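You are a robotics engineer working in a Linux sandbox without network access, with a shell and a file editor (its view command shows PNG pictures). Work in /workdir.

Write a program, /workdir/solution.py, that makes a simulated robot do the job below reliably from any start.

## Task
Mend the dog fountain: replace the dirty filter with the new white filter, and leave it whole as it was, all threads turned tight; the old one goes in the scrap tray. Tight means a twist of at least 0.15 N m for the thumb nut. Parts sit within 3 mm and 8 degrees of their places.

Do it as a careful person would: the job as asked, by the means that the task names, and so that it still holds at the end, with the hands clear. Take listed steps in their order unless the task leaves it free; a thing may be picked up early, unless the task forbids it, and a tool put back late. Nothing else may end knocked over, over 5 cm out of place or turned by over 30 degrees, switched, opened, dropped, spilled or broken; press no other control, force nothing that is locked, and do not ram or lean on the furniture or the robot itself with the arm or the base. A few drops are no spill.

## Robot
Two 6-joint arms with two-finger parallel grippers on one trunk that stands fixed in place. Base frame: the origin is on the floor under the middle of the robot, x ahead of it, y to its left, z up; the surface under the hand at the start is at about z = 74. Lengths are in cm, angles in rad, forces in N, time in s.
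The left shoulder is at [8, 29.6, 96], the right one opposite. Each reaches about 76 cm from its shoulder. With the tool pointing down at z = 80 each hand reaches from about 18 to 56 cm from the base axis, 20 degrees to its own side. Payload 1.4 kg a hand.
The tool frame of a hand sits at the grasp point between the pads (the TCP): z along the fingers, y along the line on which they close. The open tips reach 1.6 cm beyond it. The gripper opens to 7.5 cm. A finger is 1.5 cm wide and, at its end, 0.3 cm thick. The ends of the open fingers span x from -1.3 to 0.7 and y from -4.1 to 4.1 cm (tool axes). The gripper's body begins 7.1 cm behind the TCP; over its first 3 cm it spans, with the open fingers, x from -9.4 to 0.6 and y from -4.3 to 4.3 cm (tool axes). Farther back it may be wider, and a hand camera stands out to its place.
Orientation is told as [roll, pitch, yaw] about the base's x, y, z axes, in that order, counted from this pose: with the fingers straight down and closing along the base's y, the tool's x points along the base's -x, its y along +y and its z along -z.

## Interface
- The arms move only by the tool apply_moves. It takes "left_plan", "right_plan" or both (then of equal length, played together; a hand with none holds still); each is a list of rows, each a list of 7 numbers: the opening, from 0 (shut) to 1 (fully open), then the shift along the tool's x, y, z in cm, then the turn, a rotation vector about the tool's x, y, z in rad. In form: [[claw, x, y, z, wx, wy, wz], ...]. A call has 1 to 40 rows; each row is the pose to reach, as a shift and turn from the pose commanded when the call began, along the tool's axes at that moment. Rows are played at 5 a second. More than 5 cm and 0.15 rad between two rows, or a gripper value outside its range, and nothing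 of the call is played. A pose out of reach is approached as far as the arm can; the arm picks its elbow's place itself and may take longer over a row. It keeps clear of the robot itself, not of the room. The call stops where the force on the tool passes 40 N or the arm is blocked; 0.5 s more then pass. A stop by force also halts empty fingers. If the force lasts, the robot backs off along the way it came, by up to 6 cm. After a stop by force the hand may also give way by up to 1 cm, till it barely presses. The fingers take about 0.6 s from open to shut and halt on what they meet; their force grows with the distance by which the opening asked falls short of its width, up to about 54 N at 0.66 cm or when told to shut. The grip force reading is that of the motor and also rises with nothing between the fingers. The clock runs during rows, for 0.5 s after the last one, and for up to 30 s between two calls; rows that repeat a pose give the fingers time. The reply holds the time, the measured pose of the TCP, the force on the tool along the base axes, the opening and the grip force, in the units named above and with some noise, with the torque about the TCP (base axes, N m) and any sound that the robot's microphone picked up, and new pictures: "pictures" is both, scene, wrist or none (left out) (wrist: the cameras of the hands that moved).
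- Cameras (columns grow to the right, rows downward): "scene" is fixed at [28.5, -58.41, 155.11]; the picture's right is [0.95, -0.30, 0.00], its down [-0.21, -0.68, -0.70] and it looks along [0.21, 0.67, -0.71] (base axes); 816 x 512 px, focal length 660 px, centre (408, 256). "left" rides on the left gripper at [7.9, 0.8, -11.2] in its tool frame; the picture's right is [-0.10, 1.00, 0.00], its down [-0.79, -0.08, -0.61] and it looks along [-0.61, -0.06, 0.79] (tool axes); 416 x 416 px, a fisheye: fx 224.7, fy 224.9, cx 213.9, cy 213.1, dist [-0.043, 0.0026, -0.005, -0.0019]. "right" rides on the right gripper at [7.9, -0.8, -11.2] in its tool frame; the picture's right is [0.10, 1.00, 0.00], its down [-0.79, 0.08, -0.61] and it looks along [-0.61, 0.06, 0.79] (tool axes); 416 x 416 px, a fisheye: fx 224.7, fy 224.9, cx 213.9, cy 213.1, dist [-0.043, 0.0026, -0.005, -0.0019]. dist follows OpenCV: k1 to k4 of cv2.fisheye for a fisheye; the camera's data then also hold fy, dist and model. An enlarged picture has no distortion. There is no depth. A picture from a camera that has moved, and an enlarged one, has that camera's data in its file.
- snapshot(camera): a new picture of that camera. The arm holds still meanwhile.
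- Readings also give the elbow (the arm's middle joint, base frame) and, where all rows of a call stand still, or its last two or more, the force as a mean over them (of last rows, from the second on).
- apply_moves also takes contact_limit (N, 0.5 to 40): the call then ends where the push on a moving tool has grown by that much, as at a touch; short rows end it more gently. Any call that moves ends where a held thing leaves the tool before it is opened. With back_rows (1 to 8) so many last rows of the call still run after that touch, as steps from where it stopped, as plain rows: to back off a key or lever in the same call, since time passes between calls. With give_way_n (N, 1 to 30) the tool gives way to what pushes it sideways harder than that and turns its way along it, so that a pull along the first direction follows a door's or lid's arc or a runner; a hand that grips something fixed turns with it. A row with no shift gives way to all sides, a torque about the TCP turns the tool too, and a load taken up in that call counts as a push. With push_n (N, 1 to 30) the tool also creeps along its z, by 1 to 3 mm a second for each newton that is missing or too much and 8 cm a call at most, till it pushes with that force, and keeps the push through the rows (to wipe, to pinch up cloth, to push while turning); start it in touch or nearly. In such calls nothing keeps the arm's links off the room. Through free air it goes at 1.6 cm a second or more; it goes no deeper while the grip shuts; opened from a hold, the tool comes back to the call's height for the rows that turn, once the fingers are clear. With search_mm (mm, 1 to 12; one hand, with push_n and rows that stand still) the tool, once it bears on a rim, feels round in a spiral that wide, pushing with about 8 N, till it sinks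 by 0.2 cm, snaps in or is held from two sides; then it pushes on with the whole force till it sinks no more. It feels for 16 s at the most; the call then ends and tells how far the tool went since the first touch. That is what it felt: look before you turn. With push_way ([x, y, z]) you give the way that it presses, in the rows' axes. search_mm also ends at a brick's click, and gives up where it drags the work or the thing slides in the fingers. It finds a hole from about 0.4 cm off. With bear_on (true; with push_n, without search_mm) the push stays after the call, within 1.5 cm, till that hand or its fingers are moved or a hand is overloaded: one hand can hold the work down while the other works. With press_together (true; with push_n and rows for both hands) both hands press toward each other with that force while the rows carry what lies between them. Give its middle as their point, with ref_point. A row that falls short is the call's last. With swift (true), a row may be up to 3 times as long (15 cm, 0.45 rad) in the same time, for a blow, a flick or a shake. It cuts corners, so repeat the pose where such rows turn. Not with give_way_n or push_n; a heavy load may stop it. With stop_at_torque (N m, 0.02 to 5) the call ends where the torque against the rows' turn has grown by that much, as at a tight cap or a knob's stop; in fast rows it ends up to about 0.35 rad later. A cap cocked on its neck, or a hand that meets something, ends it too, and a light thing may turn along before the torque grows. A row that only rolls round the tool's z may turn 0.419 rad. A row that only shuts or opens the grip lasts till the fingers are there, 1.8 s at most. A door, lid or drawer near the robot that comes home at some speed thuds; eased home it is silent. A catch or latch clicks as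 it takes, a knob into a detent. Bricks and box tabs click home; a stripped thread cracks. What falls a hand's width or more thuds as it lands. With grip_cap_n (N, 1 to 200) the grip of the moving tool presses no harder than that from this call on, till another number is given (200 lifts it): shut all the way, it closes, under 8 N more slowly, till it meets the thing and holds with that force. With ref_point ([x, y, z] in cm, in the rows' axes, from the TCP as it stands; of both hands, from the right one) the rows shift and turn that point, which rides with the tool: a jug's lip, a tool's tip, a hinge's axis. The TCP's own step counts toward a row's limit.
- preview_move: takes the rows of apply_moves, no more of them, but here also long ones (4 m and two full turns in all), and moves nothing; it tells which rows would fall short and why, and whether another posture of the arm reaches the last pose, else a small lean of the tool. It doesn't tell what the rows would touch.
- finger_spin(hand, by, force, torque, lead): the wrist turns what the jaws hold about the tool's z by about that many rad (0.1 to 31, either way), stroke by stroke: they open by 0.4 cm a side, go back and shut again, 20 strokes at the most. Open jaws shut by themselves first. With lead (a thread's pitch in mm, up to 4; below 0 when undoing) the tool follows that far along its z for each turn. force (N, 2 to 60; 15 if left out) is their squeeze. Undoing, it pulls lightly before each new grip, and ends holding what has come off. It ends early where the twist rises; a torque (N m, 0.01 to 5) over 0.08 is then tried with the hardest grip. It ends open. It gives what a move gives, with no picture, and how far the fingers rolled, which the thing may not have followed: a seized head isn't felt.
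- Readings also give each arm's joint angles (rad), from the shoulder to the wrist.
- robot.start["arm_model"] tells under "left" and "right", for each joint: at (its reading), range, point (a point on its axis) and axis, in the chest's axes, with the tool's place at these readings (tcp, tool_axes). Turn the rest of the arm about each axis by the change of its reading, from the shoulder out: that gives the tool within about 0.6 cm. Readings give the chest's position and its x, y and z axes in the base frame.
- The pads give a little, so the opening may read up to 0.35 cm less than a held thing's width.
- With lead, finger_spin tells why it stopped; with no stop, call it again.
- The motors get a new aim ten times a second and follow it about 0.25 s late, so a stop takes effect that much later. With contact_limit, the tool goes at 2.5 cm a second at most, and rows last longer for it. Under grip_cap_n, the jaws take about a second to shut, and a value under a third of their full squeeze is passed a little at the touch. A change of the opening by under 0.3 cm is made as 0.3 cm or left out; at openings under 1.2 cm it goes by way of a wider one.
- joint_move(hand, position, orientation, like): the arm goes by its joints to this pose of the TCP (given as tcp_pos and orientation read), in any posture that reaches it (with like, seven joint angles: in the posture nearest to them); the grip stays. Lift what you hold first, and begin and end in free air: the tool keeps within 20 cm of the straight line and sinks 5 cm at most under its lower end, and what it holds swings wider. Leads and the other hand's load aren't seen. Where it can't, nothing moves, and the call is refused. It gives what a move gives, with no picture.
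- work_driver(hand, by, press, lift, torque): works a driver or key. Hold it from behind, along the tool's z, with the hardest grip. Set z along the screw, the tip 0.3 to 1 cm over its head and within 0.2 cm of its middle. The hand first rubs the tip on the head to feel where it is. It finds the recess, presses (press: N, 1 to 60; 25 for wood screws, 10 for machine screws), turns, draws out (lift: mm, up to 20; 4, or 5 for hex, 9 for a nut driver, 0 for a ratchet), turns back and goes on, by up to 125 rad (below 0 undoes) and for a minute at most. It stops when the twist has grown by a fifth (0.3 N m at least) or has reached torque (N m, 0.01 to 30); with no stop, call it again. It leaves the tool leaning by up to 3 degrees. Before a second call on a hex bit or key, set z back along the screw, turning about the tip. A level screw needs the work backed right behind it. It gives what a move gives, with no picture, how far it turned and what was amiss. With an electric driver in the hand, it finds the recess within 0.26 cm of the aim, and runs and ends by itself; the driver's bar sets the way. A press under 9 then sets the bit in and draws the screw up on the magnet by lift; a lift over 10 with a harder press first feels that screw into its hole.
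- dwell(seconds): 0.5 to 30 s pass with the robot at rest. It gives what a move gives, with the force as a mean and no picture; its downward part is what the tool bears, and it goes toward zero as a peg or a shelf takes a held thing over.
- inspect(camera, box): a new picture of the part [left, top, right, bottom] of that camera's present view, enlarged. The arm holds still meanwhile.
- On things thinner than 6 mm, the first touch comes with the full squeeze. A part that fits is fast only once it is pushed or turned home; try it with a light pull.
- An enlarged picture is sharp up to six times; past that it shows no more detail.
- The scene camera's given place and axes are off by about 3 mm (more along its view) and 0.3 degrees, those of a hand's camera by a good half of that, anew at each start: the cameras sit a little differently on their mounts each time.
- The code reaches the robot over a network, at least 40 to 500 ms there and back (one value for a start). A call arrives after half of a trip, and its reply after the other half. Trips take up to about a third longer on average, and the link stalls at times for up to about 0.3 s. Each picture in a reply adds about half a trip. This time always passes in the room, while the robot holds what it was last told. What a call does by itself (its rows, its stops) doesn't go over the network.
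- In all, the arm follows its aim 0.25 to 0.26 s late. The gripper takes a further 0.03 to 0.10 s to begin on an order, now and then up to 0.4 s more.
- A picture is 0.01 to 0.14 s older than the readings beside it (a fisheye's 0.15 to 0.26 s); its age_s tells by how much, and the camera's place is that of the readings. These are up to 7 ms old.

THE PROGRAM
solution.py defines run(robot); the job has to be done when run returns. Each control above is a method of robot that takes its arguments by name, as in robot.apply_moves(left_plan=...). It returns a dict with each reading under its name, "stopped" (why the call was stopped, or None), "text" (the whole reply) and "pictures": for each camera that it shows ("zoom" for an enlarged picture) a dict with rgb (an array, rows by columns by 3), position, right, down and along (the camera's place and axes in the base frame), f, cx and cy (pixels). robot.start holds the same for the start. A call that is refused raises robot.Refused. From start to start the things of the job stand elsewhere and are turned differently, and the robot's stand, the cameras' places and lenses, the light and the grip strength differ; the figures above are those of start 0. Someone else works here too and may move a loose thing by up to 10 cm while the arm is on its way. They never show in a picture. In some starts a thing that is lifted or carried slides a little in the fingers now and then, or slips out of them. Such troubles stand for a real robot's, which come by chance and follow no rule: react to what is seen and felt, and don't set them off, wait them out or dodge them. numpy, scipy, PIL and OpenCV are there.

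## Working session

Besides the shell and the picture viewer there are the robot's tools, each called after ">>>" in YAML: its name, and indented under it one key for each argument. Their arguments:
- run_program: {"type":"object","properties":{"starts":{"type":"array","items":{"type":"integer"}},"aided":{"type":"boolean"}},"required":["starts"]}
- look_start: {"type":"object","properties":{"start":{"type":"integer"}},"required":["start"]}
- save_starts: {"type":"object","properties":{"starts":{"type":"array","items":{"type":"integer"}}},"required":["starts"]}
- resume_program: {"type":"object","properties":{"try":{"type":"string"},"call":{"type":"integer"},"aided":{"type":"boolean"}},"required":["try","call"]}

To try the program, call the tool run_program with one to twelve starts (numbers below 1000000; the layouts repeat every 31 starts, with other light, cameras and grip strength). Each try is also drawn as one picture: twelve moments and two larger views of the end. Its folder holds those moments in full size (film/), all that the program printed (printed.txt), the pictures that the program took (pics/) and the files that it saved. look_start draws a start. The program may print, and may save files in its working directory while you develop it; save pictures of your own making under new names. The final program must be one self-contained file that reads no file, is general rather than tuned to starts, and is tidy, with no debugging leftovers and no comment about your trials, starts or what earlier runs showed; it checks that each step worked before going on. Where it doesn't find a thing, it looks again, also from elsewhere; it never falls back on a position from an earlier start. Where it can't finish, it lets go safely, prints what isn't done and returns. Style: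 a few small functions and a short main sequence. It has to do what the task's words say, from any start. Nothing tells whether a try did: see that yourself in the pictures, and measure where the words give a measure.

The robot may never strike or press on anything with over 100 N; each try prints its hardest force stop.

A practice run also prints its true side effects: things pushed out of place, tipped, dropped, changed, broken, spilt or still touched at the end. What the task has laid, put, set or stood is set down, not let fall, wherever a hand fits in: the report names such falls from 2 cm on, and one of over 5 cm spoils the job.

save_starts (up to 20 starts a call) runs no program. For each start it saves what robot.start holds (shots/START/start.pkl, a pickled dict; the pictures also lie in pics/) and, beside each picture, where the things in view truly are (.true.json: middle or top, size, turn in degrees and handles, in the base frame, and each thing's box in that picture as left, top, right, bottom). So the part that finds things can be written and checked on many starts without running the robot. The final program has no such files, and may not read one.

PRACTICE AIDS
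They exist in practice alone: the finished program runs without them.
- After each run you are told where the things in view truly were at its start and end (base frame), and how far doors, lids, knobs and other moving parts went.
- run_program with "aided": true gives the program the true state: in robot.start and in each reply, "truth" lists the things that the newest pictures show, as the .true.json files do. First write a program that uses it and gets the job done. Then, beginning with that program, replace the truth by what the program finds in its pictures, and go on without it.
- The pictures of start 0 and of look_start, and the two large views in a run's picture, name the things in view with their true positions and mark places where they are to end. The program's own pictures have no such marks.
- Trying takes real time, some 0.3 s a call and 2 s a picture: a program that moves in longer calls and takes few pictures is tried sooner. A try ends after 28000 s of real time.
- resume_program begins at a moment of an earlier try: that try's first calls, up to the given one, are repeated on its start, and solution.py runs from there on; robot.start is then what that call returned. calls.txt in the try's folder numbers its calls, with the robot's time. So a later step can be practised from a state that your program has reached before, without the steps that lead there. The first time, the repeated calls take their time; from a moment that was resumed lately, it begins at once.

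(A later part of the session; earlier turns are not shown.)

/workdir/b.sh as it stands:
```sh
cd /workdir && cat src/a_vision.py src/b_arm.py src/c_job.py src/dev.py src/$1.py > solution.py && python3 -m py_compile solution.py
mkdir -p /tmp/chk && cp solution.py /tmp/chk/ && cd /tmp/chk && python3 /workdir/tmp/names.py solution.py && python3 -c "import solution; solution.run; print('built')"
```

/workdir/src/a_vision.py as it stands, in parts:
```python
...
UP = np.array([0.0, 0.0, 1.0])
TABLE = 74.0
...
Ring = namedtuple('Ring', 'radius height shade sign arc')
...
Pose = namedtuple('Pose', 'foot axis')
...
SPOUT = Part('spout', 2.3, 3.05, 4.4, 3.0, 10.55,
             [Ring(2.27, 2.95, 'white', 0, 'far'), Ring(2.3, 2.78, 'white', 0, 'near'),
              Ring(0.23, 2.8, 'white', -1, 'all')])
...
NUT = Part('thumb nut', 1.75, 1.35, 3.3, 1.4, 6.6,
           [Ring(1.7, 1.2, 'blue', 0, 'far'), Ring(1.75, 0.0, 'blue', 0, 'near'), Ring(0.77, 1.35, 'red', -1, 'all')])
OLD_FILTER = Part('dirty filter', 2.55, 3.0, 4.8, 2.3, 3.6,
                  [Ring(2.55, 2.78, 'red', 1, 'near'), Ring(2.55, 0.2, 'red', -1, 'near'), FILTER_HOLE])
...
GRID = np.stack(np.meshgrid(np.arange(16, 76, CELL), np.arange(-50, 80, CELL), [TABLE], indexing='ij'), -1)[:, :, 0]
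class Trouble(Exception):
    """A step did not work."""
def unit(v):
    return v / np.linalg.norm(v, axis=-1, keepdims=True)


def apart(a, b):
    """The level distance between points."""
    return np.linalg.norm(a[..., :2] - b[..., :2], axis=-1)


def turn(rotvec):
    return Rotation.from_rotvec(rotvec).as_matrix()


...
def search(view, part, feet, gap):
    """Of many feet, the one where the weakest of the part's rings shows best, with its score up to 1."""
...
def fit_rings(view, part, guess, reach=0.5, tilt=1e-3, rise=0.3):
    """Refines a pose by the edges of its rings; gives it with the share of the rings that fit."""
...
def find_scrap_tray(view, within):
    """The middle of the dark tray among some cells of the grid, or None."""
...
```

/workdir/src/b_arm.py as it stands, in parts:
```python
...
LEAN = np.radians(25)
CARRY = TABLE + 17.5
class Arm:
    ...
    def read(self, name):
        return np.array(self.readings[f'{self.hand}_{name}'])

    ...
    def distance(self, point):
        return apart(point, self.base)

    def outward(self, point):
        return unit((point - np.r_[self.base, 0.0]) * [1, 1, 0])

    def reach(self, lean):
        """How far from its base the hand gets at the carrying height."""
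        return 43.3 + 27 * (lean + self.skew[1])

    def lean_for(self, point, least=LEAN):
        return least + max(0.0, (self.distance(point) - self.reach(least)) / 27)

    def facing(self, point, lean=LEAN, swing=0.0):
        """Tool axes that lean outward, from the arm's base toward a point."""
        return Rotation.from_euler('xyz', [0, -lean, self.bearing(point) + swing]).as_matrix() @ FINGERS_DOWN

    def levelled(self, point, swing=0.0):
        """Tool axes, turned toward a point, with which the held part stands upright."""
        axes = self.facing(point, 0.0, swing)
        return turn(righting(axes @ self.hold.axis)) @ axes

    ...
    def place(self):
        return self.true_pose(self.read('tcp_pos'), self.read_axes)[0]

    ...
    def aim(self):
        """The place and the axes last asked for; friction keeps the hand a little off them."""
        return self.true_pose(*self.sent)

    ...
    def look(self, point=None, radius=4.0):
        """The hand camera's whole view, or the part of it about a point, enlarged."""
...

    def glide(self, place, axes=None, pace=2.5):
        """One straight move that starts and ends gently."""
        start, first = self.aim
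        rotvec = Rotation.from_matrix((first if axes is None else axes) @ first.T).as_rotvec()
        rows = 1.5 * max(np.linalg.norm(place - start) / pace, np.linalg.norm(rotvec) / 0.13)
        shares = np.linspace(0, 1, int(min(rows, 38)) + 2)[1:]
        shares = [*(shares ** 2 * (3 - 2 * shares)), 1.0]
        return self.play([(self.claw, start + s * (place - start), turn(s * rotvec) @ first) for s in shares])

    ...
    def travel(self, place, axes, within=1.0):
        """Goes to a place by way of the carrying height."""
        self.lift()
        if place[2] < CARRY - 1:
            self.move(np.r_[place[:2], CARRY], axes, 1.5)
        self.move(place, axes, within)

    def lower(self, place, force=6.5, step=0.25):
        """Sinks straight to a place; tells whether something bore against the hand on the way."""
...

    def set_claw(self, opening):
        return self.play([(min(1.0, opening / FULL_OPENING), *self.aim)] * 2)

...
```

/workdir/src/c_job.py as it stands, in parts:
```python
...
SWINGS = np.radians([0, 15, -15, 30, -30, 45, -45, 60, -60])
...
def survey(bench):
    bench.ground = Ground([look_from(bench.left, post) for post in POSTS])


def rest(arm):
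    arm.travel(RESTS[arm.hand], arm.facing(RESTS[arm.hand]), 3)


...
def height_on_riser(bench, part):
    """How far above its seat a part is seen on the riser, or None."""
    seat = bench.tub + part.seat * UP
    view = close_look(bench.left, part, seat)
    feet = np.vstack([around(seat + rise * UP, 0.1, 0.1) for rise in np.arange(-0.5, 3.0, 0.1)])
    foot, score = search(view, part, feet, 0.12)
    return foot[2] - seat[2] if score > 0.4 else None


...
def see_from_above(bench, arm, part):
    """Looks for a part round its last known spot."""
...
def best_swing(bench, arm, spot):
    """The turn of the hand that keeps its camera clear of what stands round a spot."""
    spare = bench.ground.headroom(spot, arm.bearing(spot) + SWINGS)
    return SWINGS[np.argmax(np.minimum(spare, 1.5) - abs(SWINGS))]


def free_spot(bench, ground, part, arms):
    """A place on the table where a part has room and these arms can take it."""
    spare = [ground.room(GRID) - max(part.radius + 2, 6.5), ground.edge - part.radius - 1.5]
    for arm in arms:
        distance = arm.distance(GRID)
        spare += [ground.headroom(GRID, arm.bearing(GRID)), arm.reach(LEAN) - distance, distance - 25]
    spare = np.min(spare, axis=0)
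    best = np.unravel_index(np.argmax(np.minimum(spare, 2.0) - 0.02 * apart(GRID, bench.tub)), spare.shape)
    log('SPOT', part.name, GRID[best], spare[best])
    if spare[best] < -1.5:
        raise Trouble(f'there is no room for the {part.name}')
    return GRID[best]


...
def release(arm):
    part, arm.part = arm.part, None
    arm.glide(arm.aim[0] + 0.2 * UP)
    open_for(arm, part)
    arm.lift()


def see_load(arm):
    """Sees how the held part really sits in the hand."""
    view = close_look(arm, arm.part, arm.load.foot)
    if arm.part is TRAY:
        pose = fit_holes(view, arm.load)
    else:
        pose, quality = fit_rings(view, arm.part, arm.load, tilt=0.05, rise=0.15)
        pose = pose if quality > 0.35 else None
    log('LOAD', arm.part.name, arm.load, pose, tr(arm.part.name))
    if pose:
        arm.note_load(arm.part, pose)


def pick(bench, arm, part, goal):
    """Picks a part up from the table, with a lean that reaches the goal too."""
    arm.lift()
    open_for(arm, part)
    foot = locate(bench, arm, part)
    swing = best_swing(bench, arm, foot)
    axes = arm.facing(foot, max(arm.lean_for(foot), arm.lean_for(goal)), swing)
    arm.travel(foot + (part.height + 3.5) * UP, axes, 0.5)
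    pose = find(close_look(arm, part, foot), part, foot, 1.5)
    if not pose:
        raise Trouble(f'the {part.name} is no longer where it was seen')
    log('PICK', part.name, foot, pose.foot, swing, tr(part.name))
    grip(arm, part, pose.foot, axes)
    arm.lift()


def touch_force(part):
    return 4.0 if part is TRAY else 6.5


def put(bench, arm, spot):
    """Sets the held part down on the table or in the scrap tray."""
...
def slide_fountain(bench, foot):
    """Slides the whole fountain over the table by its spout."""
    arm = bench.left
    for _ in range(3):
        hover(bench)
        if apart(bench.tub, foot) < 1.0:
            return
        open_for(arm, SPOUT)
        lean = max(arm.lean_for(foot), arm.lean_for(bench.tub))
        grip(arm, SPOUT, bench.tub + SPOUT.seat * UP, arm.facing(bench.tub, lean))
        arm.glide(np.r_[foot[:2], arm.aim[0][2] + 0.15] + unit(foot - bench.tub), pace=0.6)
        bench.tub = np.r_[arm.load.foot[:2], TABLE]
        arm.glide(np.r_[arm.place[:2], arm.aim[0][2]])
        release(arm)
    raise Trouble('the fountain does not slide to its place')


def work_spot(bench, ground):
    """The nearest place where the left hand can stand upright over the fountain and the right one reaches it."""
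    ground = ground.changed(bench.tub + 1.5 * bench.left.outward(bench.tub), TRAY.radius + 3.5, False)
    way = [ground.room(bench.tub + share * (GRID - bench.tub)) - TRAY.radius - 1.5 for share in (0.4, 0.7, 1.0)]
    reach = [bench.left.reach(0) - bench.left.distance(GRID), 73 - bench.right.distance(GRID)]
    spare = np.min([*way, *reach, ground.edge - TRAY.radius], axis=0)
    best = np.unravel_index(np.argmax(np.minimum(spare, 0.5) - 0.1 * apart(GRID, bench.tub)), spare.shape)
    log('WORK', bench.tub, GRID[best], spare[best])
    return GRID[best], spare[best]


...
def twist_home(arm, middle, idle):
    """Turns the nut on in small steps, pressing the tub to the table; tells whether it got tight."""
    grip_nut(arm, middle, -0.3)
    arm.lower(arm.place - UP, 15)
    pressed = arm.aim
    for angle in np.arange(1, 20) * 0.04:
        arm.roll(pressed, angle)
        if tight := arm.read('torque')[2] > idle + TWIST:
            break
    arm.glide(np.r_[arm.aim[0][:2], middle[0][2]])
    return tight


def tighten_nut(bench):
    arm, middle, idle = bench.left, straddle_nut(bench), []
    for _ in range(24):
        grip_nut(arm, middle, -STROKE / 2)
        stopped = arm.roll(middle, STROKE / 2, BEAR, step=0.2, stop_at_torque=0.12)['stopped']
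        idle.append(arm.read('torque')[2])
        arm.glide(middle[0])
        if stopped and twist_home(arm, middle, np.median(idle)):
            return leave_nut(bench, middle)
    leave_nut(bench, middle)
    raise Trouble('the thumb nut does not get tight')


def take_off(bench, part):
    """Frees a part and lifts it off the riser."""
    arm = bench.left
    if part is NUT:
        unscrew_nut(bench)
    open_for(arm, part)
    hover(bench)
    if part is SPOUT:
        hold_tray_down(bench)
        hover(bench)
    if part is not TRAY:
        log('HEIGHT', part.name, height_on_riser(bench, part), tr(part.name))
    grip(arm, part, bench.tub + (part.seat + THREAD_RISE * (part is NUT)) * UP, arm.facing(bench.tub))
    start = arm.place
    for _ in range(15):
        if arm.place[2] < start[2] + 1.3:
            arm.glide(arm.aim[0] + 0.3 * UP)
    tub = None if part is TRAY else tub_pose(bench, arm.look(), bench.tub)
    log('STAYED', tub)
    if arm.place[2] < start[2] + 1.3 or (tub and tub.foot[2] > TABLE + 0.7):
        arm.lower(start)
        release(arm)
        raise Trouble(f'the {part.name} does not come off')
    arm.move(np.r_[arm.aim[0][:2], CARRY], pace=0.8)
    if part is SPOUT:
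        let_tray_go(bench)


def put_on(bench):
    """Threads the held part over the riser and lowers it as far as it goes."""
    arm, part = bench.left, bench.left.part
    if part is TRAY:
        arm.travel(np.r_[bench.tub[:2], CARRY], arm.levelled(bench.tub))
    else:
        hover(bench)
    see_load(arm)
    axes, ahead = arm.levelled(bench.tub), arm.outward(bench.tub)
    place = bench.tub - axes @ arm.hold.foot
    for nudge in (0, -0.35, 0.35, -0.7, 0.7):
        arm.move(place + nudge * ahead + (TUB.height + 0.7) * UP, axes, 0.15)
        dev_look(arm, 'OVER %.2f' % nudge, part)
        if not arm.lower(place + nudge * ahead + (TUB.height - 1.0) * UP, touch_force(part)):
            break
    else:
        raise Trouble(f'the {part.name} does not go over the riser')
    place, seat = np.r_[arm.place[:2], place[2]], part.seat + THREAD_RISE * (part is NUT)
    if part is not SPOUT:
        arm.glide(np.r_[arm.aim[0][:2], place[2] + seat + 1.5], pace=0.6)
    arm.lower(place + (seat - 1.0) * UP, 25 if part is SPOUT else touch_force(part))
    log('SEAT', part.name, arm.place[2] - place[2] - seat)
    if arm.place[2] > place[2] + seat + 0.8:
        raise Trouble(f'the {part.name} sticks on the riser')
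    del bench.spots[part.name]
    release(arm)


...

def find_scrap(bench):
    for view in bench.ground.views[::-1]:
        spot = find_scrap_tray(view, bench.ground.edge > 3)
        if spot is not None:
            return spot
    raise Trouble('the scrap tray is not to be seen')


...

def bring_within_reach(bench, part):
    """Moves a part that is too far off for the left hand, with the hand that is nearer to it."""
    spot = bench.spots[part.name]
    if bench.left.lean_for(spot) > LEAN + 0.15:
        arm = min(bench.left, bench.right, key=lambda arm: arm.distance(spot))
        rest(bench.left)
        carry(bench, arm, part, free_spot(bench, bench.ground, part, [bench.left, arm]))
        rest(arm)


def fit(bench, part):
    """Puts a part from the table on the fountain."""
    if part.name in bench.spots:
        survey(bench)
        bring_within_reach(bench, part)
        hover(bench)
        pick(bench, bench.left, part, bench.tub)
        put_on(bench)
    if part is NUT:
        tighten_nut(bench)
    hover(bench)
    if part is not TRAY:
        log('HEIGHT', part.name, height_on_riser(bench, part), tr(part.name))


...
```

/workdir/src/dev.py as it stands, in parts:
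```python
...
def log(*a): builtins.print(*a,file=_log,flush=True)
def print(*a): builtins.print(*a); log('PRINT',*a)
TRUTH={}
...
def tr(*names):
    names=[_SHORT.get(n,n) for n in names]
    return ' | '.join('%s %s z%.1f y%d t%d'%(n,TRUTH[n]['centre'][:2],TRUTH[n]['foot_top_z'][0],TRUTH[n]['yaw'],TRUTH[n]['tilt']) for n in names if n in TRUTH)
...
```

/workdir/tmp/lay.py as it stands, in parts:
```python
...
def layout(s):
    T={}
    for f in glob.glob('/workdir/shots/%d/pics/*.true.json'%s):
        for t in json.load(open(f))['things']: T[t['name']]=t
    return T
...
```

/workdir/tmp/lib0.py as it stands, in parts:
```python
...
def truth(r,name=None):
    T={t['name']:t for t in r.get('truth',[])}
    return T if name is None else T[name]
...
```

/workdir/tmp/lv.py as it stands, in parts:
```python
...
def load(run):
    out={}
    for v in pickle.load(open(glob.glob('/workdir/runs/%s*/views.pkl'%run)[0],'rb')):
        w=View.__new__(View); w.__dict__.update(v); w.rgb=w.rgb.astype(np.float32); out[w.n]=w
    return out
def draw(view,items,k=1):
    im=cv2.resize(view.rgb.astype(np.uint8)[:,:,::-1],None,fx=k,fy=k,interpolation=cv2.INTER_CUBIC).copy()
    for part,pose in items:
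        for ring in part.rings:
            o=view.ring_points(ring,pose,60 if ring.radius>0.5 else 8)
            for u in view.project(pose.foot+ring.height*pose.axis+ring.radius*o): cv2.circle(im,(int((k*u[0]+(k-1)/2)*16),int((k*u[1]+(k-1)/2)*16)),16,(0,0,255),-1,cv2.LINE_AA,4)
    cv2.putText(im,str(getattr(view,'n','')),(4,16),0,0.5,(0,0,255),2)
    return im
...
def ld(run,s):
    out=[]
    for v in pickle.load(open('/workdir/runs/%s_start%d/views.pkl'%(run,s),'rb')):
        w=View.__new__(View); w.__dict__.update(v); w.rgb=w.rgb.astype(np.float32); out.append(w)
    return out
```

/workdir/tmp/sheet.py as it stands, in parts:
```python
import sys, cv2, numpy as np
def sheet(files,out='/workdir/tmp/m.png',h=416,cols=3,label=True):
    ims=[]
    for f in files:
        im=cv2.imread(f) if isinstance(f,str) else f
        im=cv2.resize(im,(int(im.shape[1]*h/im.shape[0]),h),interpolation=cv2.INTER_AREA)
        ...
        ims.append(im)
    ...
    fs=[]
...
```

```bash
cd /workdir/tmp && cat > n1.py <<'E'
from lv import *
import re
ims=[]
for s in (0,7,21):
    V=ld('024',s); L=open('/workdir/runs/024_start%d/log.txt'%s).read().split('\n')
    tubs=[];last=None
    for l in L:
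        if l.startswith('FOUNTAIN left'): last=np.array([float(x) for x in re.search(r'\[(.*?)\]',l).group(1).split()])
        if l.startswith('HEIGHT'): tubs.append((l,last))
    H=[v for v in V if 'height_on_riser' in v.where]
    for v,(l,t) in zip(H,tubs):
        if 'nut' in l:
            p=np.r_[t[:2],v.truth['nut']['foot_top_z'][0]]
            ims.append(draw(v,[(NUT,Pose(p,UP))])); print(v.rgb.shape)
    for v in V:
        if 'see_load' in v.where and v.load[0]=='thumb nut' and s!=21: ims.append(draw(v,[(NUT,Pose(*v.load[1]))]))
sheet(ims,h=420,cols=3)
E
python3 n1.py | head -1
```

```text
(416, 416, 3)
```

View /workdir/tmp/m.png

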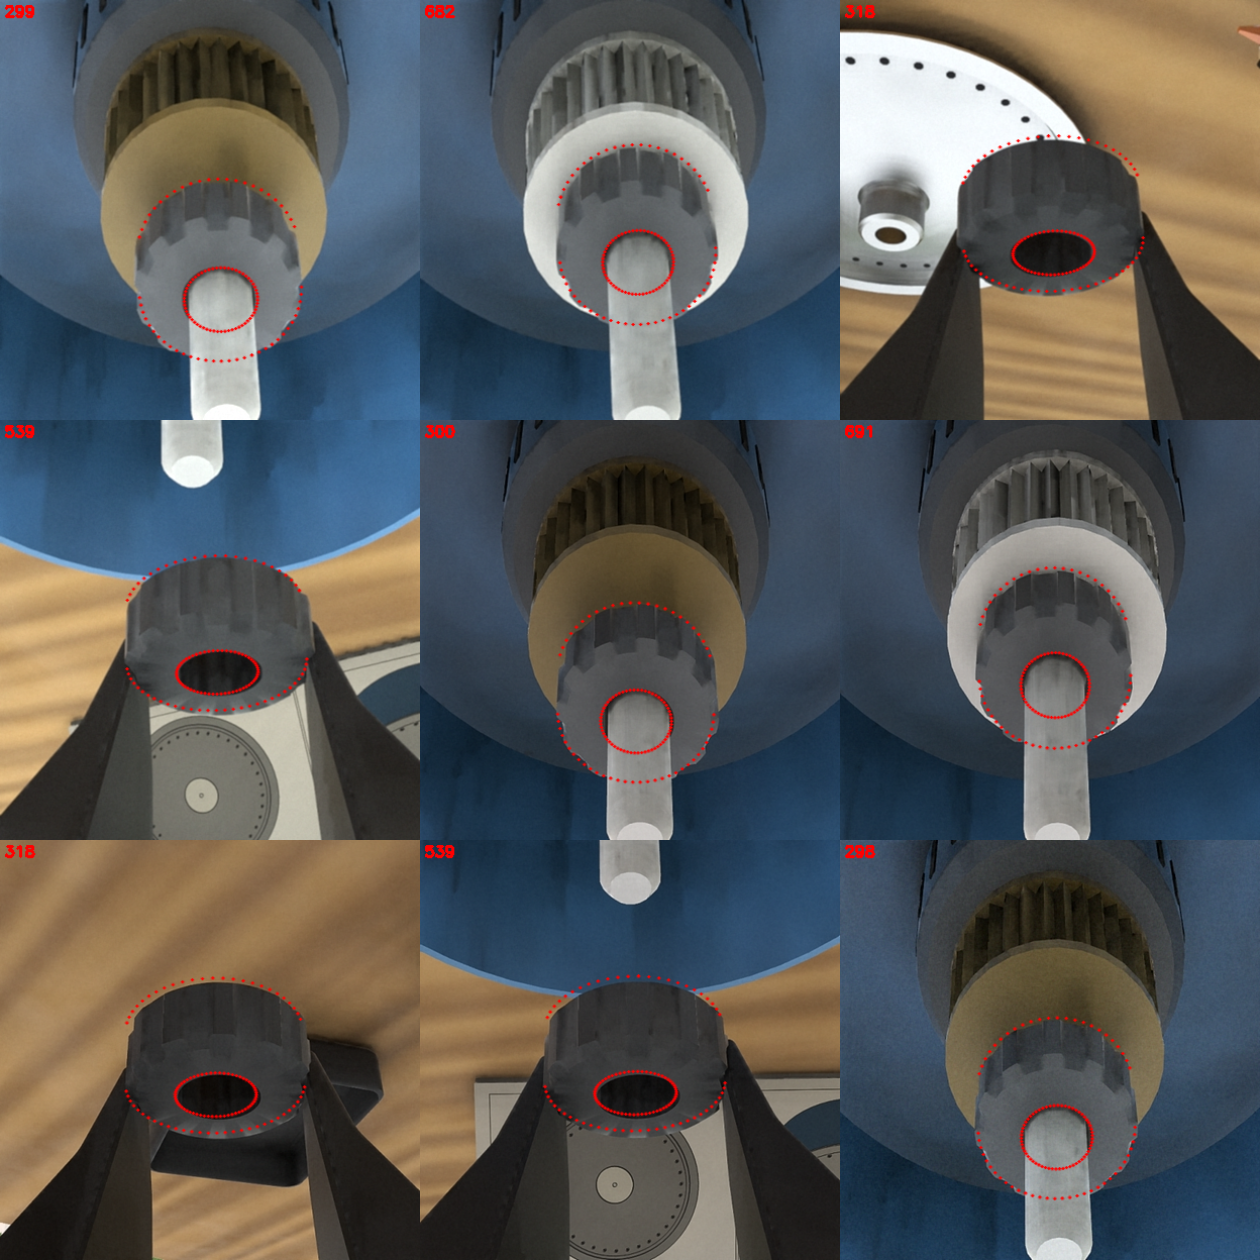

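```bash
cd /workdir/runs && for s in 0 7; do grep 'fit/tighten_nut/roll' 024_start$s/log.txt | sed 's/  */ /g' | awk '{printf "%s/%s ", $(NF-3), ""}' >/dev/null; grep 'fit/tighten_nut/roll' 024_start$s/log.txt | sed 's/  */ /g' | tail -3 | cut -c1-260;  grep -c 'fit/tighten_nut/roll' 024_start$s/log.txt; grep 'twist_home/roll' 024_start$s/log.txt | sed 's/  */ /g'| cut -c1-130; done;  grep 'unscrew_nut/roll' 024_start7/log.txt | sed 's/  */ /g' | head -3 | cut -c1-130; grep FOUNTAIN 024_start7/log.txt | awk '{print $(NF-1)}' | uniq | tr '\n' ' '; ls 024_start0; cat 024_start0/printed.txt | tail -5
```

```text
 #644 t990 l fit/tighten_nut/roll [46.02 21.5 82.11] [ -0.6 1.5 -111.3] F [2.4 0.7 2.5] Tz 0.04 w 3.31 
 #650 t1003 l fit/tighten_nut/roll [45.93 21.39 82.1 ] [ -0.9 1.5 -111.3] F [ 1.5 -0.8 2.8] Tz 0.04 w 3.31 
 #656 t1016 l fit/tighten_nut/roll [46.11 21.28 82.25] [ 0.5 1.3 -85.3] F [-4.6 1.7 -0.3] Tz -0.22 w 3.4 stopped in row 19 (left hand): the torque grew by the amount asked; the commanded pose is now the measured one 
11
 #667 t1030 l tighten_nut/twist_home/roll [45.69 20.64 81.7 ] [-0.1 0.1 8.5] F [ 5. -0.2 18.1] Tz 0.3 w 3.4 
 #668 t1031 l tighten_nut/twist_home/roll [45.69 20.63 81.7 ] [-0.2 0.1 8.1] F [ 5.1 -0.2 18.9] Tz 0.6 w 3.4 
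 #649 t984 l fit/tighten_nut/roll [48.2 23.36 81.93] [ -0. 0.3 -107.6] F [ 3.9 -1.7 2.6] Tz 0.07 w 3.4 
 #655 t998 l fit/tighten_nut/roll [48.28 23.35 81.95] [ 0.1 0.3 -108.5] F [ 6.3 -2.2 2.4] Tz 0.06 w 3.2 
 #661 t1007 l fit/tighten_nut/roll [48.06 23.52 82.01] [ 0.9 -0.1 65. ] F [4.4 0.7 2.8] Tz -0.18 w 3.4 stopped in row 5 (left hand): the torque grew by the amount asked; the commanded pose is now the measured one 
12
 #671 t1019 l tighten_nut/twist_home/roll [48.47 23.44 82.13] [-0.2 -0.3 10.4] F [-1.5 0.9 18.7] Tz 0.09 w 3.2 
 #672 t1020 l tighten_nut/twist_home/roll [48.45 23.41 82.1 ] [-0.1 -0.3 8.2] F [-1.7 3. 18.5] Tz 0.1 w 3.2 
 #673 t1021 l tighten_nut/twist_home/roll [48.47 23.42 82.09] [-0.2 -0.5 6.5] F [-0.3 0.9 18.7] Tz 0.19 w 3.17 
 #674 t1022 l tighten_nut/twist_home/roll [48.46 23.41 82.09] [-0.1 -0.3 4.6] F [-0.9 1.3 16.7] Tz 0.24 w 3.17 
 #675 t1023 l tighten_nut/twist_home/roll [48.47 23.4 82.08] [-0.1 -0.6 2.5] F [-1.8 0.2 17.8] Tz 0.23 w 3.17 
 #676 t1024 l tighten_nut/twist_home/roll [48.47 23.35 82.03] [ 0. -0.4 0.7] F [-0.8 1.5 18.5] Tz 0.31 w 3.17 
 #677 t1026 l tighten_nut/twist_home/roll [48.47 23.33 82.05] [ 0. -0.3 -1.4] F [ 0.9 0.9 18.4] Tz 0.39 w 3.17 
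 #207 t299 l take_off/unscrew_nut/roll [48.58 22.97 82.12] [-1.4 1.8 90. ] F [ 4. -2.3 3.5] Tz -0.07 w 3.38 
 #213 t309 l take_off/unscrew_nut/roll [48.15 22.93 82.1 ] [-0.5 1.9 89.5] F [ 3.5 -0.7 1.3] Tz -0.06 w 3.2 
 #219 t320 l take_off/unscrew_nut/roll [48.03 23.23 82.02] [-0.1 1.2 89.6] F [ 4. -0.9 4.4] Tz -0.06 w 3.3 
y-97 y-98 y-77 y-100 y-101 y-102 y-103 y-104 calls.txt
film
film.png
log.txt
pics
printed.txt
solution.py
views.pkl
    return step(bench, *arguments)
  File "solution.py", line 838, in slide_fountain
    raise Trouble('the fountain does not slide to its place')
<run_path>.Trouble: the fountain does not slide to its place
```

```bash
cd /workdir/tmp && cat > n2.py <<'E'
from lv import *
VS=[v for s in (0,7,21) for v in ld('024',s) if 'see_load' in v.where and v.load[0]=='thumb nut']
for near,far,hole in (((1.75,0),(1.7,1.2),(0.77,1.35)),((1.72,.15),(1.72,1.2),(0.77,1.35)),((1.6,0),(1.72,1.2),(0.77,1.35)),((1.72,.1),(1.72,1.25),(0.75,1.35)),((1.72,.15),(1.72,1.25),(0.75,1.4))):
    P=NUT._replace(rings=[Ring(*far,'blue',0,'far'),Ring(*near,'blue',0,'near'),Ring(*hole,'red',-1,'all')])
    out=[]
    for v in VS:
        g=Pose(*v.load[1]); p,q=fit_rings(v,P,g,tilt=0.05,rise=0.15); u=unit((g.foot-[6,30,0])*[1,1,0])
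        out.append('%.2f %.2f t%.1f q%.2f'%((p.foot-g.foot)@u,(p.foot-g.foot)[2],np.degrees((p.axis-g.axis)@u),q))
    print(near,far,' | '.join(out))
E
python3 n2.py
```

```text
(1.75, 0) (1.7, 1.2) 0.30 -0.12 t-2.2 q0.78 | 0.16 -0.02 t-2.1 q0.91 | 0.34 -0.12 t-2.2 q0.71 | 0.27 -0.03 t-2.5 q0.88 | 0.36 -0.15 t-3.1 q0.88
(1.72, 0.15) (1.72, 1.2) 0.00 0.04 t-0.9 q0.71 | -0.36 0.25 t-0.2 q0.75 | -0.32 0.26 t0.1 q0.74 | -0.34 0.29 t-0.3 q0.79 | -0.28 0.22 t-0.7 q0.91
(1.6, 0) (1.72, 1.2) -0.06 0.08 t-0.6 q0.68 | -0.50 0.33 t0.5 q0.84 | -0.29 0.24 t0.3 q0.72 | -0.35 0.30 t0.1 q0.78 | -0.26 0.21 t-0.4 q0.85
(1.72, 0.1) (1.72, 1.25) -0.17 0.13 t-0.2 q0.71 | -0.39 0.26 t0.0 q0.81 | -0.16 0.18 t-1.4 q0.74 | -0.27 0.25 t-0.4 q0.81 | -0.15 0.14 t-0.9 q0.91
(1.72, 0.15) (1.72, 1.25) -0.13 0.08 t-1.1 q0.73 | -0.36 0.21 t-0.8 q0.84 | -0.16 0.13 t-1.4 q0.75 | -0.24 0.20 t-1.2 q0.87 | -0.13 0.09 t-1.8 q0.94
```

```bash
cd /workdir && python3 - <<'E'
import re
def rep(s,a,b):
    assert a in s,a
    return s.replace(a,b)
s=open('src/a_vision.py').read()
s=rep(s,"[Ring(1.7, 1.2, 'blue', 0, 'far'), Ring(1.75, 0.0, 'blue', 0, 'near'), Ring(0.77, 1.35, 'red', -1, 'all')])",
"[Ring(1.71, 1.22, 'blue', 0, 'far'), Ring(1.73, 0.06, 'blue', 0, 'near'), Ring(0.76, 1.35, 'red', -1, 'all')])\nNUT_ON_FILTER = NUT._replace(rings=[Ring(1.73, 0.06, 'red', -1, 'near')])")
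open('src/a_vision.py','w').write(s)
s=open('src/b_arm.py').read()
s=rep(s,"return 43.3 + 27","return 41.7 + 27")
s=rep(s,'''    def glide(self, place, axes=None, pace=2.5):''','''    def glide(self, place, axes=None, pace=2.5, **options):''')
s=rep(s,"turn(s * rotvec) @ first) for s in shares])","turn(s * rotvec) @ first) for s in shares], **options)")
s=rep(s,'''    def set_claw(self''','''    def drag(self, place, lag=1.0):
        """Drags what is held over the table, bearing lightly on it; the soft arm lags, so it aims past the place."""
        for target in (place + lag * unit((place - self.place) * [1, 1, 0]), place):
            self.glide(np.r_[target[:2], self.aim[0][2]], pace=0.4, push_n=1.0, push_way=list(-UP @ self.sent[1]))
        self.sent = self.read('tcp_pos'), self.sent[1]

    def set_claw(self''')
open('src/b_arm.py','w').write(s)
s=open('src/c_job.py').read()
s=rep(s,"np.minimum(spare, 1.5) - abs(SWINGS)","np.minimum(spare, 0.8) - abs(SWINGS)")
s=rep(s,"arm.reach(LEAN) - distance, distance - 25]","arm.reach(LEAN + 0.12) - distance, distance - 25]")
s=rep(s,"bench.left.reach(0) - bench.left.distance(GRID)","bench.left.reach(0) + 1.5 - bench.left.distance(GRID)")
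s=rep(s,"    arm.glide(arm.aim[0] + 0.2 * UP)\n","    arm.glide(np.r_[arm.aim[0][:2], arm.place[2]])\n")
s=rep(s,"tilt=0.05, rise=0.15","tilt=0.05, rise=0.08")
s=rep(s,'''        arm.glide(np.r_[foot[:2], arm.aim[0][2] + 0.15] + unit(foot - bench.tub), pace=0.6)
        bench.tub = np.r_[arm.load.foot[:2], TABLE]
        arm.glide(np.r_[arm.place[:2], arm.aim[0][2]])
''','''        arm.drag(foot)
        bench.tub = np.r_[arm.load.foot[:2], TABLE]
''')
s=rep(s,"step=0.2, stop_at_torque","step=0.1, stop_at_torque")
s=rep(s,"np.arange(1, 20) * 0.04","np.arange(1, 25) * 0.03")
s=rep(s,"def take_off(bench, part):","def take_off(bench, part, goal):")
s=rep(s,"(part is NUT)) * UP, arm.facing(bench.tub))","(part is NUT)) * UP,\n         arm.facing(bench.tub, max(arm.lean_for(bench.tub), arm.lean_for(goal))))")
s=rep(s,"take_off(bench, part)\n","take_off(bench, part, spot)\n")
s=rep(s,"foot, score = search(view, part, feet, 0.12)","foot, score = search(view, NUT_ON_FILTER if part is NUT else part, feet, 0.12)")
s=rep(s,'''    if part is not SPOUT:
        arm.glide(np.r_[arm.aim[0][:2], place[2] + seat + 1.5], pace=0.6)
    arm.lower(place + (seat - 1.0) * UP, 25 if part is SPOUT else touch_force(part))
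''','''    if part is not SPOUT:
        arm.glide(np.r_[arm.aim[0][:2], place[2] + seat + 1.5], pace=0.6)
    arm.lower(place + (seat - 1.0) * UP, touch_force(part))
    if part is SPOUT:
        press_home(arm)
''')
s=rep(s,'''def put_on(bench):''','''def press_home(arm):
    """Presses the held spout down till it snaps in."""
    for _ in range(12):
        if 'heard' in arm.glide(arm.aim[0] - 0.2 * UP)['text'] or arm.push > 30:
            return


def put_on(bench):''')
a=s.index('def find_scrap(bench)'); b=s.index('def bring_within_reach')
s=s[:a]+'''def see_scrap_tray(arm, guess):
    """Looks for the scrap tray from above; gives the spot in it for the filter."""
    for _ in range(3):
        post = np.r_[guess[:2], CARRY + 2] - 4 * arm.outward(guess)
        arm.travel(post, arm.facing(post, arm.lean_for(post)), 2)
        seen = find_scrap_tray(arm.look(), apart(GRID, guess) < 18)
        log('SCRAP', guess, seen, TRUTH.get('scrap', {}).get('top'))
        if seen is None:
            break
        if apart(seen, guess) < 3:
            return seen + 0.4 * UP - 0.8 * arm.outward(seen)
        guess = seen
    raise Trouble('the scrap tray is not to be seen')


def scrap_old_filter(bench):
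    arm = bench.right
    survey(bench)
    rest(bench.left)
    seen = [find_scrap_tray(view, bench.ground.edge > 3) for view in bench.ground.views]
    seen = [spot for spot in seen if spot is not None]
    if not seen:
        raise Trouble('the scrap tray is not to be seen')
    spot = see_scrap_tray(arm, seen[-1])
    pick(bench, arm, OLD_FILTER, spot)
    put(bench, arm, see_scrap_tray(arm, spot))
    log('SCRAPPED', see_from_above(bench, arm, OLD_FILTER), tr('old'))
    rest(arm)


'''+s[b:]
s=rep(s,'''    part = arm.part
    arm.travel(np.r_[spot[:2], CARRY], arm.levelled(spot, best_swing(bench, arm, spot)))
''','''    part, axes = arm.part, arm.levelled(spot, best_swing(bench, arm, spot))
    if arm.distance(spot) > arm.reach(np.arccos(-axes[2, 2])) + 1.2:
        raise Trouble(f'the place for the {part.name} is out of reach')
    arm.travel(np.r_[spot[:2], CARRY], axes)
''')
s=rep(s,'''def pick(bench, arm, part, goal):''','''def pick(bench, arm, part, goal, most_lean=1.0):''')
s=rep(s,'''    swing = best_swing(bench, arm, foot)
    axes = arm.facing(foot, max(arm.lean_for(foot), arm.lean_for(goal)), swing)
''','''    swing, lean = best_swing(bench, arm, foot), max(arm.lean_for(foot), arm.lean_for(goal))
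    if lean > most_lean:
        raise Trouble(f'the {part.name} is out of reach')
    axes = arm.facing(foot, lean, swing)
''')
s=rep(s,"pick(bench, bench.left, part, bench.tub)","pick(bench, bench.left, part, bench.tub, LEAN + 0.22)")
s=rep(s,"foot, pose.foot, swing,","foot, pose.foot, np.degrees([swing, lean]),")
open('src/c_job.py','w').write(s)
E
sh b.sh none; cat > tmp/tg.sh <<'E'
#!/bin/sh
# usage: tg.sh RUN START PATTERN : tagged lines
grep -E "^($3)" /workdir/runs/$1_start$2/log.txt | sed 's/array//g; s/Pose(foot=//g; s/axis=//g; s/[()]//g; s/  */ /g' | sed -E 's/([0-9]\.[0-9][0-9])[0-9]+/\1/g' | cut -c1-${4:-150}
E
chmod +x tmp/tg.sh; cd tmp; python3 - <<'E'
from lay import layout
import numpy as np
o=[]
for s in range(31):
    T=layout(s); sc=np.array(T['scrap']['top'][:2]) if 'scrap' in T else np.array([np.nan]*2); w=np.array(T['white filter']['centre'][:2]) if 'white filter' in T else sc*np.nan; c=np.array(T['fountain tub']['centre'][:2])
    o.append('%d: sc%.0f wL%.0f wR%.0f tL%.0f'%(s,np.hypot(*(sc-[6,-30])),np.hypot(*(w-[6,30])),np.hypot(*(w-[6,-30])),np.hypot(*(c-[6,30]))))
print(' | '.join(o))
E
```

```text
built
0: sc45 wL46 wR36 tL52 | 1: sc64 wL53 wR47 tL48 | 2: sc42 wL48 wR41 tL51 | 3: sc52 wL38 wR48 tL52 | 4: sc56 wL47 wR39 tL49 | 5: sc55 wL35 wR56 tL43 | 6: sc49 wL41 wR45 tL48 | 7: sc48 wL51 wR57 tL51 | 8: sc48 wL48 wR44 tL44 | 9: sc56 wL44 wR49 tL42 | 10: sc47 wL53 wR40 tL50 | 11: sc50 wL48 wR47 tL50 | 12: sc56 wL45 wR42 tL44 | 13: sc50 wL51 wR46 tL40 | 14: sc39 wL41 wR52 tL37 | 15: sc62 wL48 wR58 tL45 | 16: sc49 wL44 wR46 tL46 | 17: sc45 wL48 wR49 tL50 | 18: sc42 wL50 wR43 tL53 | 19: sc42 wL47 wR51 tL41 | 20: sc56 wL45 wR43 tL36 | 21: sc56 wL63 wR41 tL51 | 22: sc43 wL54 wR66 tL45 | 23: sc36 wL39 wR40 tL50 | 24: sc51 wL41 wR50 tL47 | 25: sc45 wL47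 wR54 tL45 | 26: sc55 wL51 wR38 tL44 | 27: sc58 wL50 wR52 tL47 | 28: sc48 wL44 wR40 tL47 | 29: sc40 wL31 wR60 tL48 | 30: sc57 wL49 wR38 tL43
```

>>> run_program:
  starts: [1,21,29,18,14,15]
  aided: true

```text
start 1: the program ran to its end; ended at 309 s after 204 calls; force stops 0; side effects: none; picture: runs/025_start1/film.png
truly, at the start (base frame, cm): fountain tub middle [52.5, 17.8, 80.3], turned -134.0 degrees; white filter middle [45.5, -5.3, 75.5], turned -163.0 degrees; steel drinking tray middle [52.5, 17.8, 82.7], turned -134.0 degrees; fountain spout middle [52.5, 17.8, 86.1], turned -134.0 degrees; scrap top [65.8, -8.5, 74.4], turned -62.0 degrees; china owl middle [53.5, -6.0, 78.6], turned -79.0 degrees; china duck middle [41.5, 51.9, 77.6], turned -86.0 degrees
truly, at the end (base frame, cm): fountain tub middle [48.4, 18.8, 80.3], turned -136.0 degrees; white filter middle [45.5, -5.3, 75.5], turned -163.0 degrees; steel drinking tray middle [48.3, 18.9, 82.7], turned -136.0 degrees; fountain spout middle [48.4, 18.8, 86.1], turned -137.0 degrees; scrap top [65.8, -8.5, 74.4], turned -62.0 degrees; china owl middle [53.5, -6.0, 78.6], turned -79.0 degrees; china duck middle [41.5, 51.9, 77.6], turned -86.0 degrees; scrap tray middle [65.8, -8.5, 75.5], turned -62.0 degrees; fountain leaflet middle [87.4, 22.9, 87.3], turned -95.0 degrees
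ceback (most recent call last):
  File "solution.py", line 1183, in run
    try: go(robot)
         ~~^^^^^^^
  File "solution.py", line 1127, in go
    attempt(bench, bring_fountain_near)
    ~~~~~~~^^^^^^^^^^^^^^^^^^^^^^^^^^^^
  File "solution.py", line 1115, in attempt
    return step(bench, *arguments)
  File "solution.py", line 869, in bring_fountain_near
    slide_fountain(bench, spot)
    ~~~~~~~~~~~~~~^^^^^^^^^^^^^
  File "solution.py", line 848, in slide_fountain
    raise Trouble('the fountain does not slide to its place')
<run_path>.Trouble: the fountain does not slide to its place

start 21: the program ran to its end; ended at 355 s after 226 calls; force stops 0; side effects: none; picture: runs/025_start21/film.png
truly, at the start (base frame, cm): fountain tub middle [56.1, 19.4, 80.3], turned -59.0 degrees; white filter middle [45.6, -19.6, 75.5], turned 135.0 degrees; steel drinking tray middle [56.1, 19.4, 82.7], turned -59.0 degrees; fountain spout middle [56.1, 19.4, 86.1], turned -59.0 degrees; scrap top [61.1, -20.4, 74.4], turned -117.0 degrees; china owl middle [53.5, -6.0, 78.6], turned -79.0 degrees; china duck middle [41.5, 51.9, 77.6], turned -86.0 degrees; scrap tray middle [61.1, -20.4, 75.5], turned -117.0 degrees
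truly, at the end (base frame, cm): fountain tub middle [51.0, 21.5, 80.3], turned -61.0 degrees; white filter middle [45.6, -19.6, 75.5], turned 135.0 degrees; steel drinking tray middle [51.1, 21.4, 82.7], turned -60.0 degrees; fountain spout middle [51.0, 21.5, 86.1], turned -63.0 degrees; scrap top [61.1, -20.4, 74.4], turned -117.0 degrees; china owl middle [53.5, -6.0, 78.6], turned -79.0 degrees; china duck middle [41.5, 51.9, 77.6], turned -86.0 degrees; fountain leaflet middle [87.9, 16.5, 87.3], turned -91.0 degrees
ceback (most recent call last):
  File "solution.py", line 1183, in run
    try: go(robot)
         ~~^^^^^^^
  File "solution.py", line 1127, in go
    attempt(bench, bring_fountain_near)
    ~~~~~~~^^^^^^^^^^^^^^^^^^^^^^^^^^^^
  File "solution.py", line 1115, in attempt
    return step(bench, *arguments)
  File "solution.py", line 869, in bring_fountain_near
    slide_fountain(bench, spot)
    ~~~~~~~~~~~~~~^^^^^^^^^^^^^
  File "solution.py", line 848, in slide_fountain
    raise Trouble('the fountain does not slide to its place')
<run_path>.Trouble: the fountain does not slide to its place

start 29: the program ran to its end; ended at 372 s after 239 calls; force stops 0; side effects: none; picture: runs/025_start29/film.png
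truly, at the start (base frame, cm): fountain tub middle [53.5, 37.0, 80.3], turned -33.0 degrees; white filter middle [35.7, 21.8, 75.5], turned 0.0 degrees; steel drinking tray middle [53.5, 37.0, 82.7], turned -33.0 degrees; fountain spout middle [53.5, 37.0, 86.1], turned -33.0 degrees; scrap top [40.6, -10.5, 74.4], turned -83.0 degrees; scrap tray middle [40.6, -10.5, 75.5], turned -83.0 degrees; china owl middle [48.5, 4.0, 78.6], turned -79.0 degrees; china duck middle [36.5, 62.0, 77.6], turned -86.0 degrees
truly, at the end (base frame, cm): fountain tub middle [49.5, 29.5, 80.3], turned -54.0 degrees; white filter middle [47.4, 51.4, 75.5], turned 45.0 degrees; steel drinking tray middle [49.5, 29.4, 82.7], turned -53.0 degrees; fountain spout middle [49.5, 29.5, 86.2], turned -30.0 degrees; scrap top [40.6, -10.5, 74.4], turned -83.0 degrees; china owl middle [48.5, 4.0, 78.6], turned -79.0 degrees; fountain leaflet middle [82.7, 32.3, 87.3], turned -97.0 degrees; china duck middle [36.5, 62.0, 77.6], turned -86.0 degrees; scrap tray middle [40.6, -10.5, 75.5], turned -83.0 degrees
ceback (most recent call last):
  File "solution.py", line 1183, in run
    try: go(robot)
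         ~~^^^^^^^
  File "solution.py", line 1127, in go
    attempt(bench, bring_fountain_near)
    ~~~~~~~^^^^^^^^^^^^^^^^^^^^^^^^^^^^
  File "solution.py", line 1115, in attempt
    return step(bench, *arguments)
  File "solution.py", line 869, in bring_fountain_near
    slide_fountain(bench, spot)
    ~~~~~~~~~~~~~~^^^^^^^^^^^^^
  File "solution.py", line 848, in slide_fountain
    raise Trouble('the fountain does not slide to its place')
<run_path>.Trouble: the fountain does not slide to its place

start 18: the program ran to its end; ended at 325 s after 207 calls; force stops 0; side effects: none; picture: runs/025_start18/film.png
truly, at the start (base frame, cm): fountain tub middle [56.0, 13.3, 80.3], turned -27.0 degrees; white filter middle [41.6, -5.4, 75.5], turned -81.0 degrees; steel drinking tray middle [56.0, 13.3, 82.7], turned -27.0 degrees; fountain spout middle [56.0, 13.3, 86.1], turned -27.0 degrees; scrap top [47.4, -26.4, 74.4], turned -83.0 degrees; china duck middle [41.5, 46.9, 77.6], turned -86.0 degrees; china owl middle [53.5, -11.0, 78.6], turned -79.0 degrees; scrap tray middle [47.4, -26.4, 75.5], turned -83.0 degrees
truly, at the end (base frame, cm): fountain tub middle [47.7, 15.7, 80.3], turned -28.0 degrees; white filter middle [41.6, -5.4, 75.5], turned -81.0 degrees; steel drinking tray middle [47.5, 15.7, 82.7], turned -27.0 degrees; fountain spout middle [47.7, 15.7, 86.1], turned -28.0 degrees; scrap top [47.4, -26.4, 74.4], turned -83.0 degrees; china owl middle [53.5, -11.0, 78.6], turned -79.0 degrees; china duck middle [41.5, 46.9, 77.6], turned -86.0 degrees; scrap tray middle [47.4, -26.4, 75.5], turned -83.0 degrees; fountain leaflet middle [88.8, 7.6, 87.3], turned -84.0 degrees
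ceback (most recent call last):
  File "solution.py", line 1183, in run
    try: go(robot)
         ~~^^^^^^^
  File "solution.py", line 1127, in go
    attempt(bench, bring_fountain_near)
    ~~~~~~~^^^^^^^^^^^^^^^^^^^^^^^^^^^^
  File "solution.py", line 1115, in attempt
    return step(bench, *arguments)
  File "solution.py", line 869, in bring_fountain_near
    slide_fountain(bench, spot)
    ~~~~~~~~~~~~~~^^^^^^^^^^^^^
  File "solution.py", line 848, in slide_fountain
    raise Trouble('the fountain does not slide to its place')
<run_path>.Trouble: the fountain does not slide to its place

start 14: the program ran to its end; ended at 1319 s after 801 calls; force stops 0; side effects: none; picture: runs/025_start14/film.png
truly, at the start (base frame, cm): fountain tub middle [42.9, 29.7, 80.3], turned -69.0 degrees; white filter middle [40.9, 8.7, 75.5], turned 80.0 degrees; steel drinking tray middle [42.9, 29.7, 82.7], turned -69.0 degrees; fountain spout middle [42.9, 29.7, 86.1], turned -69.0 degrees; scrap top [41.5, -13.8, 74.4], turned -84.0 degrees; scrap tray middle [41.5, -13.8, 75.5], turned -84.0 degrees; china duck middle [36.5, 62.0, 77.6], turned -86.0 degrees; china owl middle [48.5, 4.0, 78.6], turned -79.0 degrees
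truly, at the end (base frame, cm): fountain tub middle [43.6, 29.8, 80.3], turned -86.0 degrees; steel drinking tray middle [43.7, 29.8, 82.7], turned -70.0 degrees; fountain spout middle [43.6, 29.8, 86.1], turned -69.0 degrees; dirty filter middle [40.2, -14.8, 75.9], turned -146.0 degrees; scrap top [41.5, -13.8, 74.4], turned -84.0 degrees; china duck middle [36.5, 62.0, 77.6], turned -86.0 degrees; scrap tray middle [41.5, -13.8, 75.5], turned -84.0 degrees; china owl middle [48.5, 4.0, 78.6], turned -79.0 degrees

start 15: the program ran to its end; ended at 1617 s after 1079 calls; force stops 0; side effects: none; picture: runs/025_start15/film.png
truly, at the start (base frame, cm): fountain tub middle [51.2, 26.6, 80.3], turned -115.0 degrees; white filter middle [49.1, 8.5, 75.5], turned 95.0 degrees; steel drinking tray middle [51.2, 26.6, 82.7], turned -115.0 degrees; fountain spout middle [51.2, 26.6, 86.1], turned -115.0 degrees; scrap top [66.9, -16.7, 74.4], turned -77.0 degrees; china owl middle [53.5, -1.0, 78.6], turned -79.0 degrees; china duck middle [41.5, 56.9, 77.6], turned -86.0 degrees
truly, at the end (base frame, cm): fountain tub middle [49.8, 26.8, 80.3], turned -122.0 degrees; steel drinking tray middle [49.8, 26.8, 82.7], turned -115.0 degrees; fountain spout middle [49.8, 26.8, 86.1], turned -116.0 degrees; dirty filter middle [65.4, -18.3, 75.9], turned -128.0 degrees; scrap top [66.9, -16.6, 74.4], turned -77.0 degrees; fountain leaflet middle [81.4, 28.2, 87.3], turned -96.0 degrees; china owl middle [53.5, -1.0, 78.6], turned -79.0 degrees; china duck middle [41.5, 56.9, 77.6], turned -86.0 degrees
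Traceback (most recent call last):
  File "solution.py", line 1183, in run
    try: go(robot)
         ~~^^^^^^^
  File "solution.py", line 1133, in go
    attempt(bench, slide_fountain, home)
    ~~~~~~~^^^^^^^^^^^^^^^^^^^^^^^^^^^^^
  File "solution.py", line 1115, in attempt
    return step(bench, *arguments)
  File "solution.py", line 848, in slide_fountain
    raise Trouble('the fountain does not slide to its place')
<run_path>.Trouble: the fountain does not slide to its place
```

```bash
cd /workdir/runs && for s in 21 15; do grep -E 'drag|^WORK' -A0 025_start$s/log.txt | grep -v '^--' | sed 's/  */ /g' | head -7 | cut -c1-330; done; grep -A8 -m1 drag 025_start21/log.txt | tail -7| sed 's/  */ /g' | cut -c1-130
```

```text
WORK [56.73 19.15 74. ] [48.5 22. 74. ] 0.5540034326140599
 #35 t66 l bring_fountain_near/slide_fountain/drag [50.98 21.12 89.7 ] [ -2. -33.8 -10.5] F [ 3.9 -3. 4.8] Tz 0.04 w 4.37 
 #36 t68 l bring_fountain_near/slide_fountain/drag [51.03 21.07 89.66] [ -1.9 -31.7 -10.7] F [-1. -0.9 3.3] Tz 0.0 w 4.37 
 #55 t96 l bring_fountain_near/slide_fountain/drag [51.15 21.53 89.45] [ -0.7 -34.2 -10.8] F [ 5.7 -2.8 4.8] Tz 0.05 w 4.4 
 #56 t98 l bring_fountain_near/slide_fountain/drag [51.19 21.51 89.39] [ -0.7 -32.2 -10.9] F [-0.2 -0.8 2.1] Tz -0.01 w 4.4 
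 #76 t126 l bring_fountain_near/slide_fountain/drag [51.58 21.42 88.88] [ -0.6 -35.3 -10.6] F [ 6.4 -2.8 3.6] Tz 0.0 w 4.37 
 #77 t128 l bring_fountain_near/slide_fountain/drag [51.72 21.39 88.77] [ -0.7 -33.5 -10.6] F [ 1.2 -1.7 3.6] Tz 0.05 w 4.37 
WORK [51.74 26.61 74. ] [48.5 26.5 74. ] 0.6366480493583708
 #38 t62 l bring_fountain_near/slide_fountain/drag [50.41 26.38 87.98] [ 0.1 -31.8 -4.2] F [9. 0.6 3.2] Tz -0.04 w 4.42 
 #39 t63 l bring_fountain_near/slide_fountain/drag [50.86 26.44 87.75] [ 0.1 -30.7 -4.1] F [0.4 0.1 1.6] Tz -0.02 w 4.42 
 #55 t84 l bring_fountain_near/slide_fountain/drag [50.34 26.36 87.99] [ 0.3 -31.6 -4.6] F [9.1 0. 3.5] Tz -0.02 w 4.42 
 #56 t85 l bring_fountain_near/slide_fountain/drag [50.79 26.37 87.76] [ 0.3 -30.6 -4.6] F [0.7 0.2 2.2] Tz 0.0 w 4.42 
 #73 t107 l bring_fountain_near/slide_fountain/drag [50.28 26.57 87.99] [ 0.5 -31.5 -4.8] F [ 9. -1.2 2.6] Tz 0.05 w 4.42 
 #74 t108 l bring_fountain_near/slide_fountain/drag [50.73 26.59 87.77] [ 0.5 -30.6 -4.7] F [ 1.3 -1. 1.6] Tz -0.01 w 4.42 
 #37 t69 l bring_fountain_near/slide_fountain/release [51. 21.03 89.69] [ -1.9 -31.6 -10.8] F [ 2.1 -2.2 4. ] Tz 0.01 w 4.37 
 #38 t70 l release/open_for/set_claw [48.7 21.82 88.58] [ -0.7 -25.6 -11.2] F [-1. 0.6 0.1] Tz 0.0 w 5.98 
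 #39 t72 l release/lift/move [48.52 21.85 89.95] [ -0.7 -24.9 -11.3] F [ 1.1 0.3 -2.3] Tz 0.0 w 5.98 
 #40 t73 l release/lift/move [50.3 21.47 91.15] [ -0.7 -25.4 -11.2] F [-5.1 -0.4 -1.4] Tz -0.01 w 5.98 
 #41 t74 l hover/travel/move [51.51 21.14 91.95] [ -0.3 -25.6 -11.4] F [-6.2 1.8 -1. ] Tz -0.04 w 5.98 
FOUNTAIN left [56.69 19.56 74. ] [-0.17 1.05 0. ] 0.10 tub [56.1, 20.0] z74.0 y-59 t0
 #44 t77 l hover/travel/move [56.74 19.71 92.06] [ -0.5 -25.8 -11.8] F [-7.9 1.3 -1.6] Tz -0.09 w 5.98 
```

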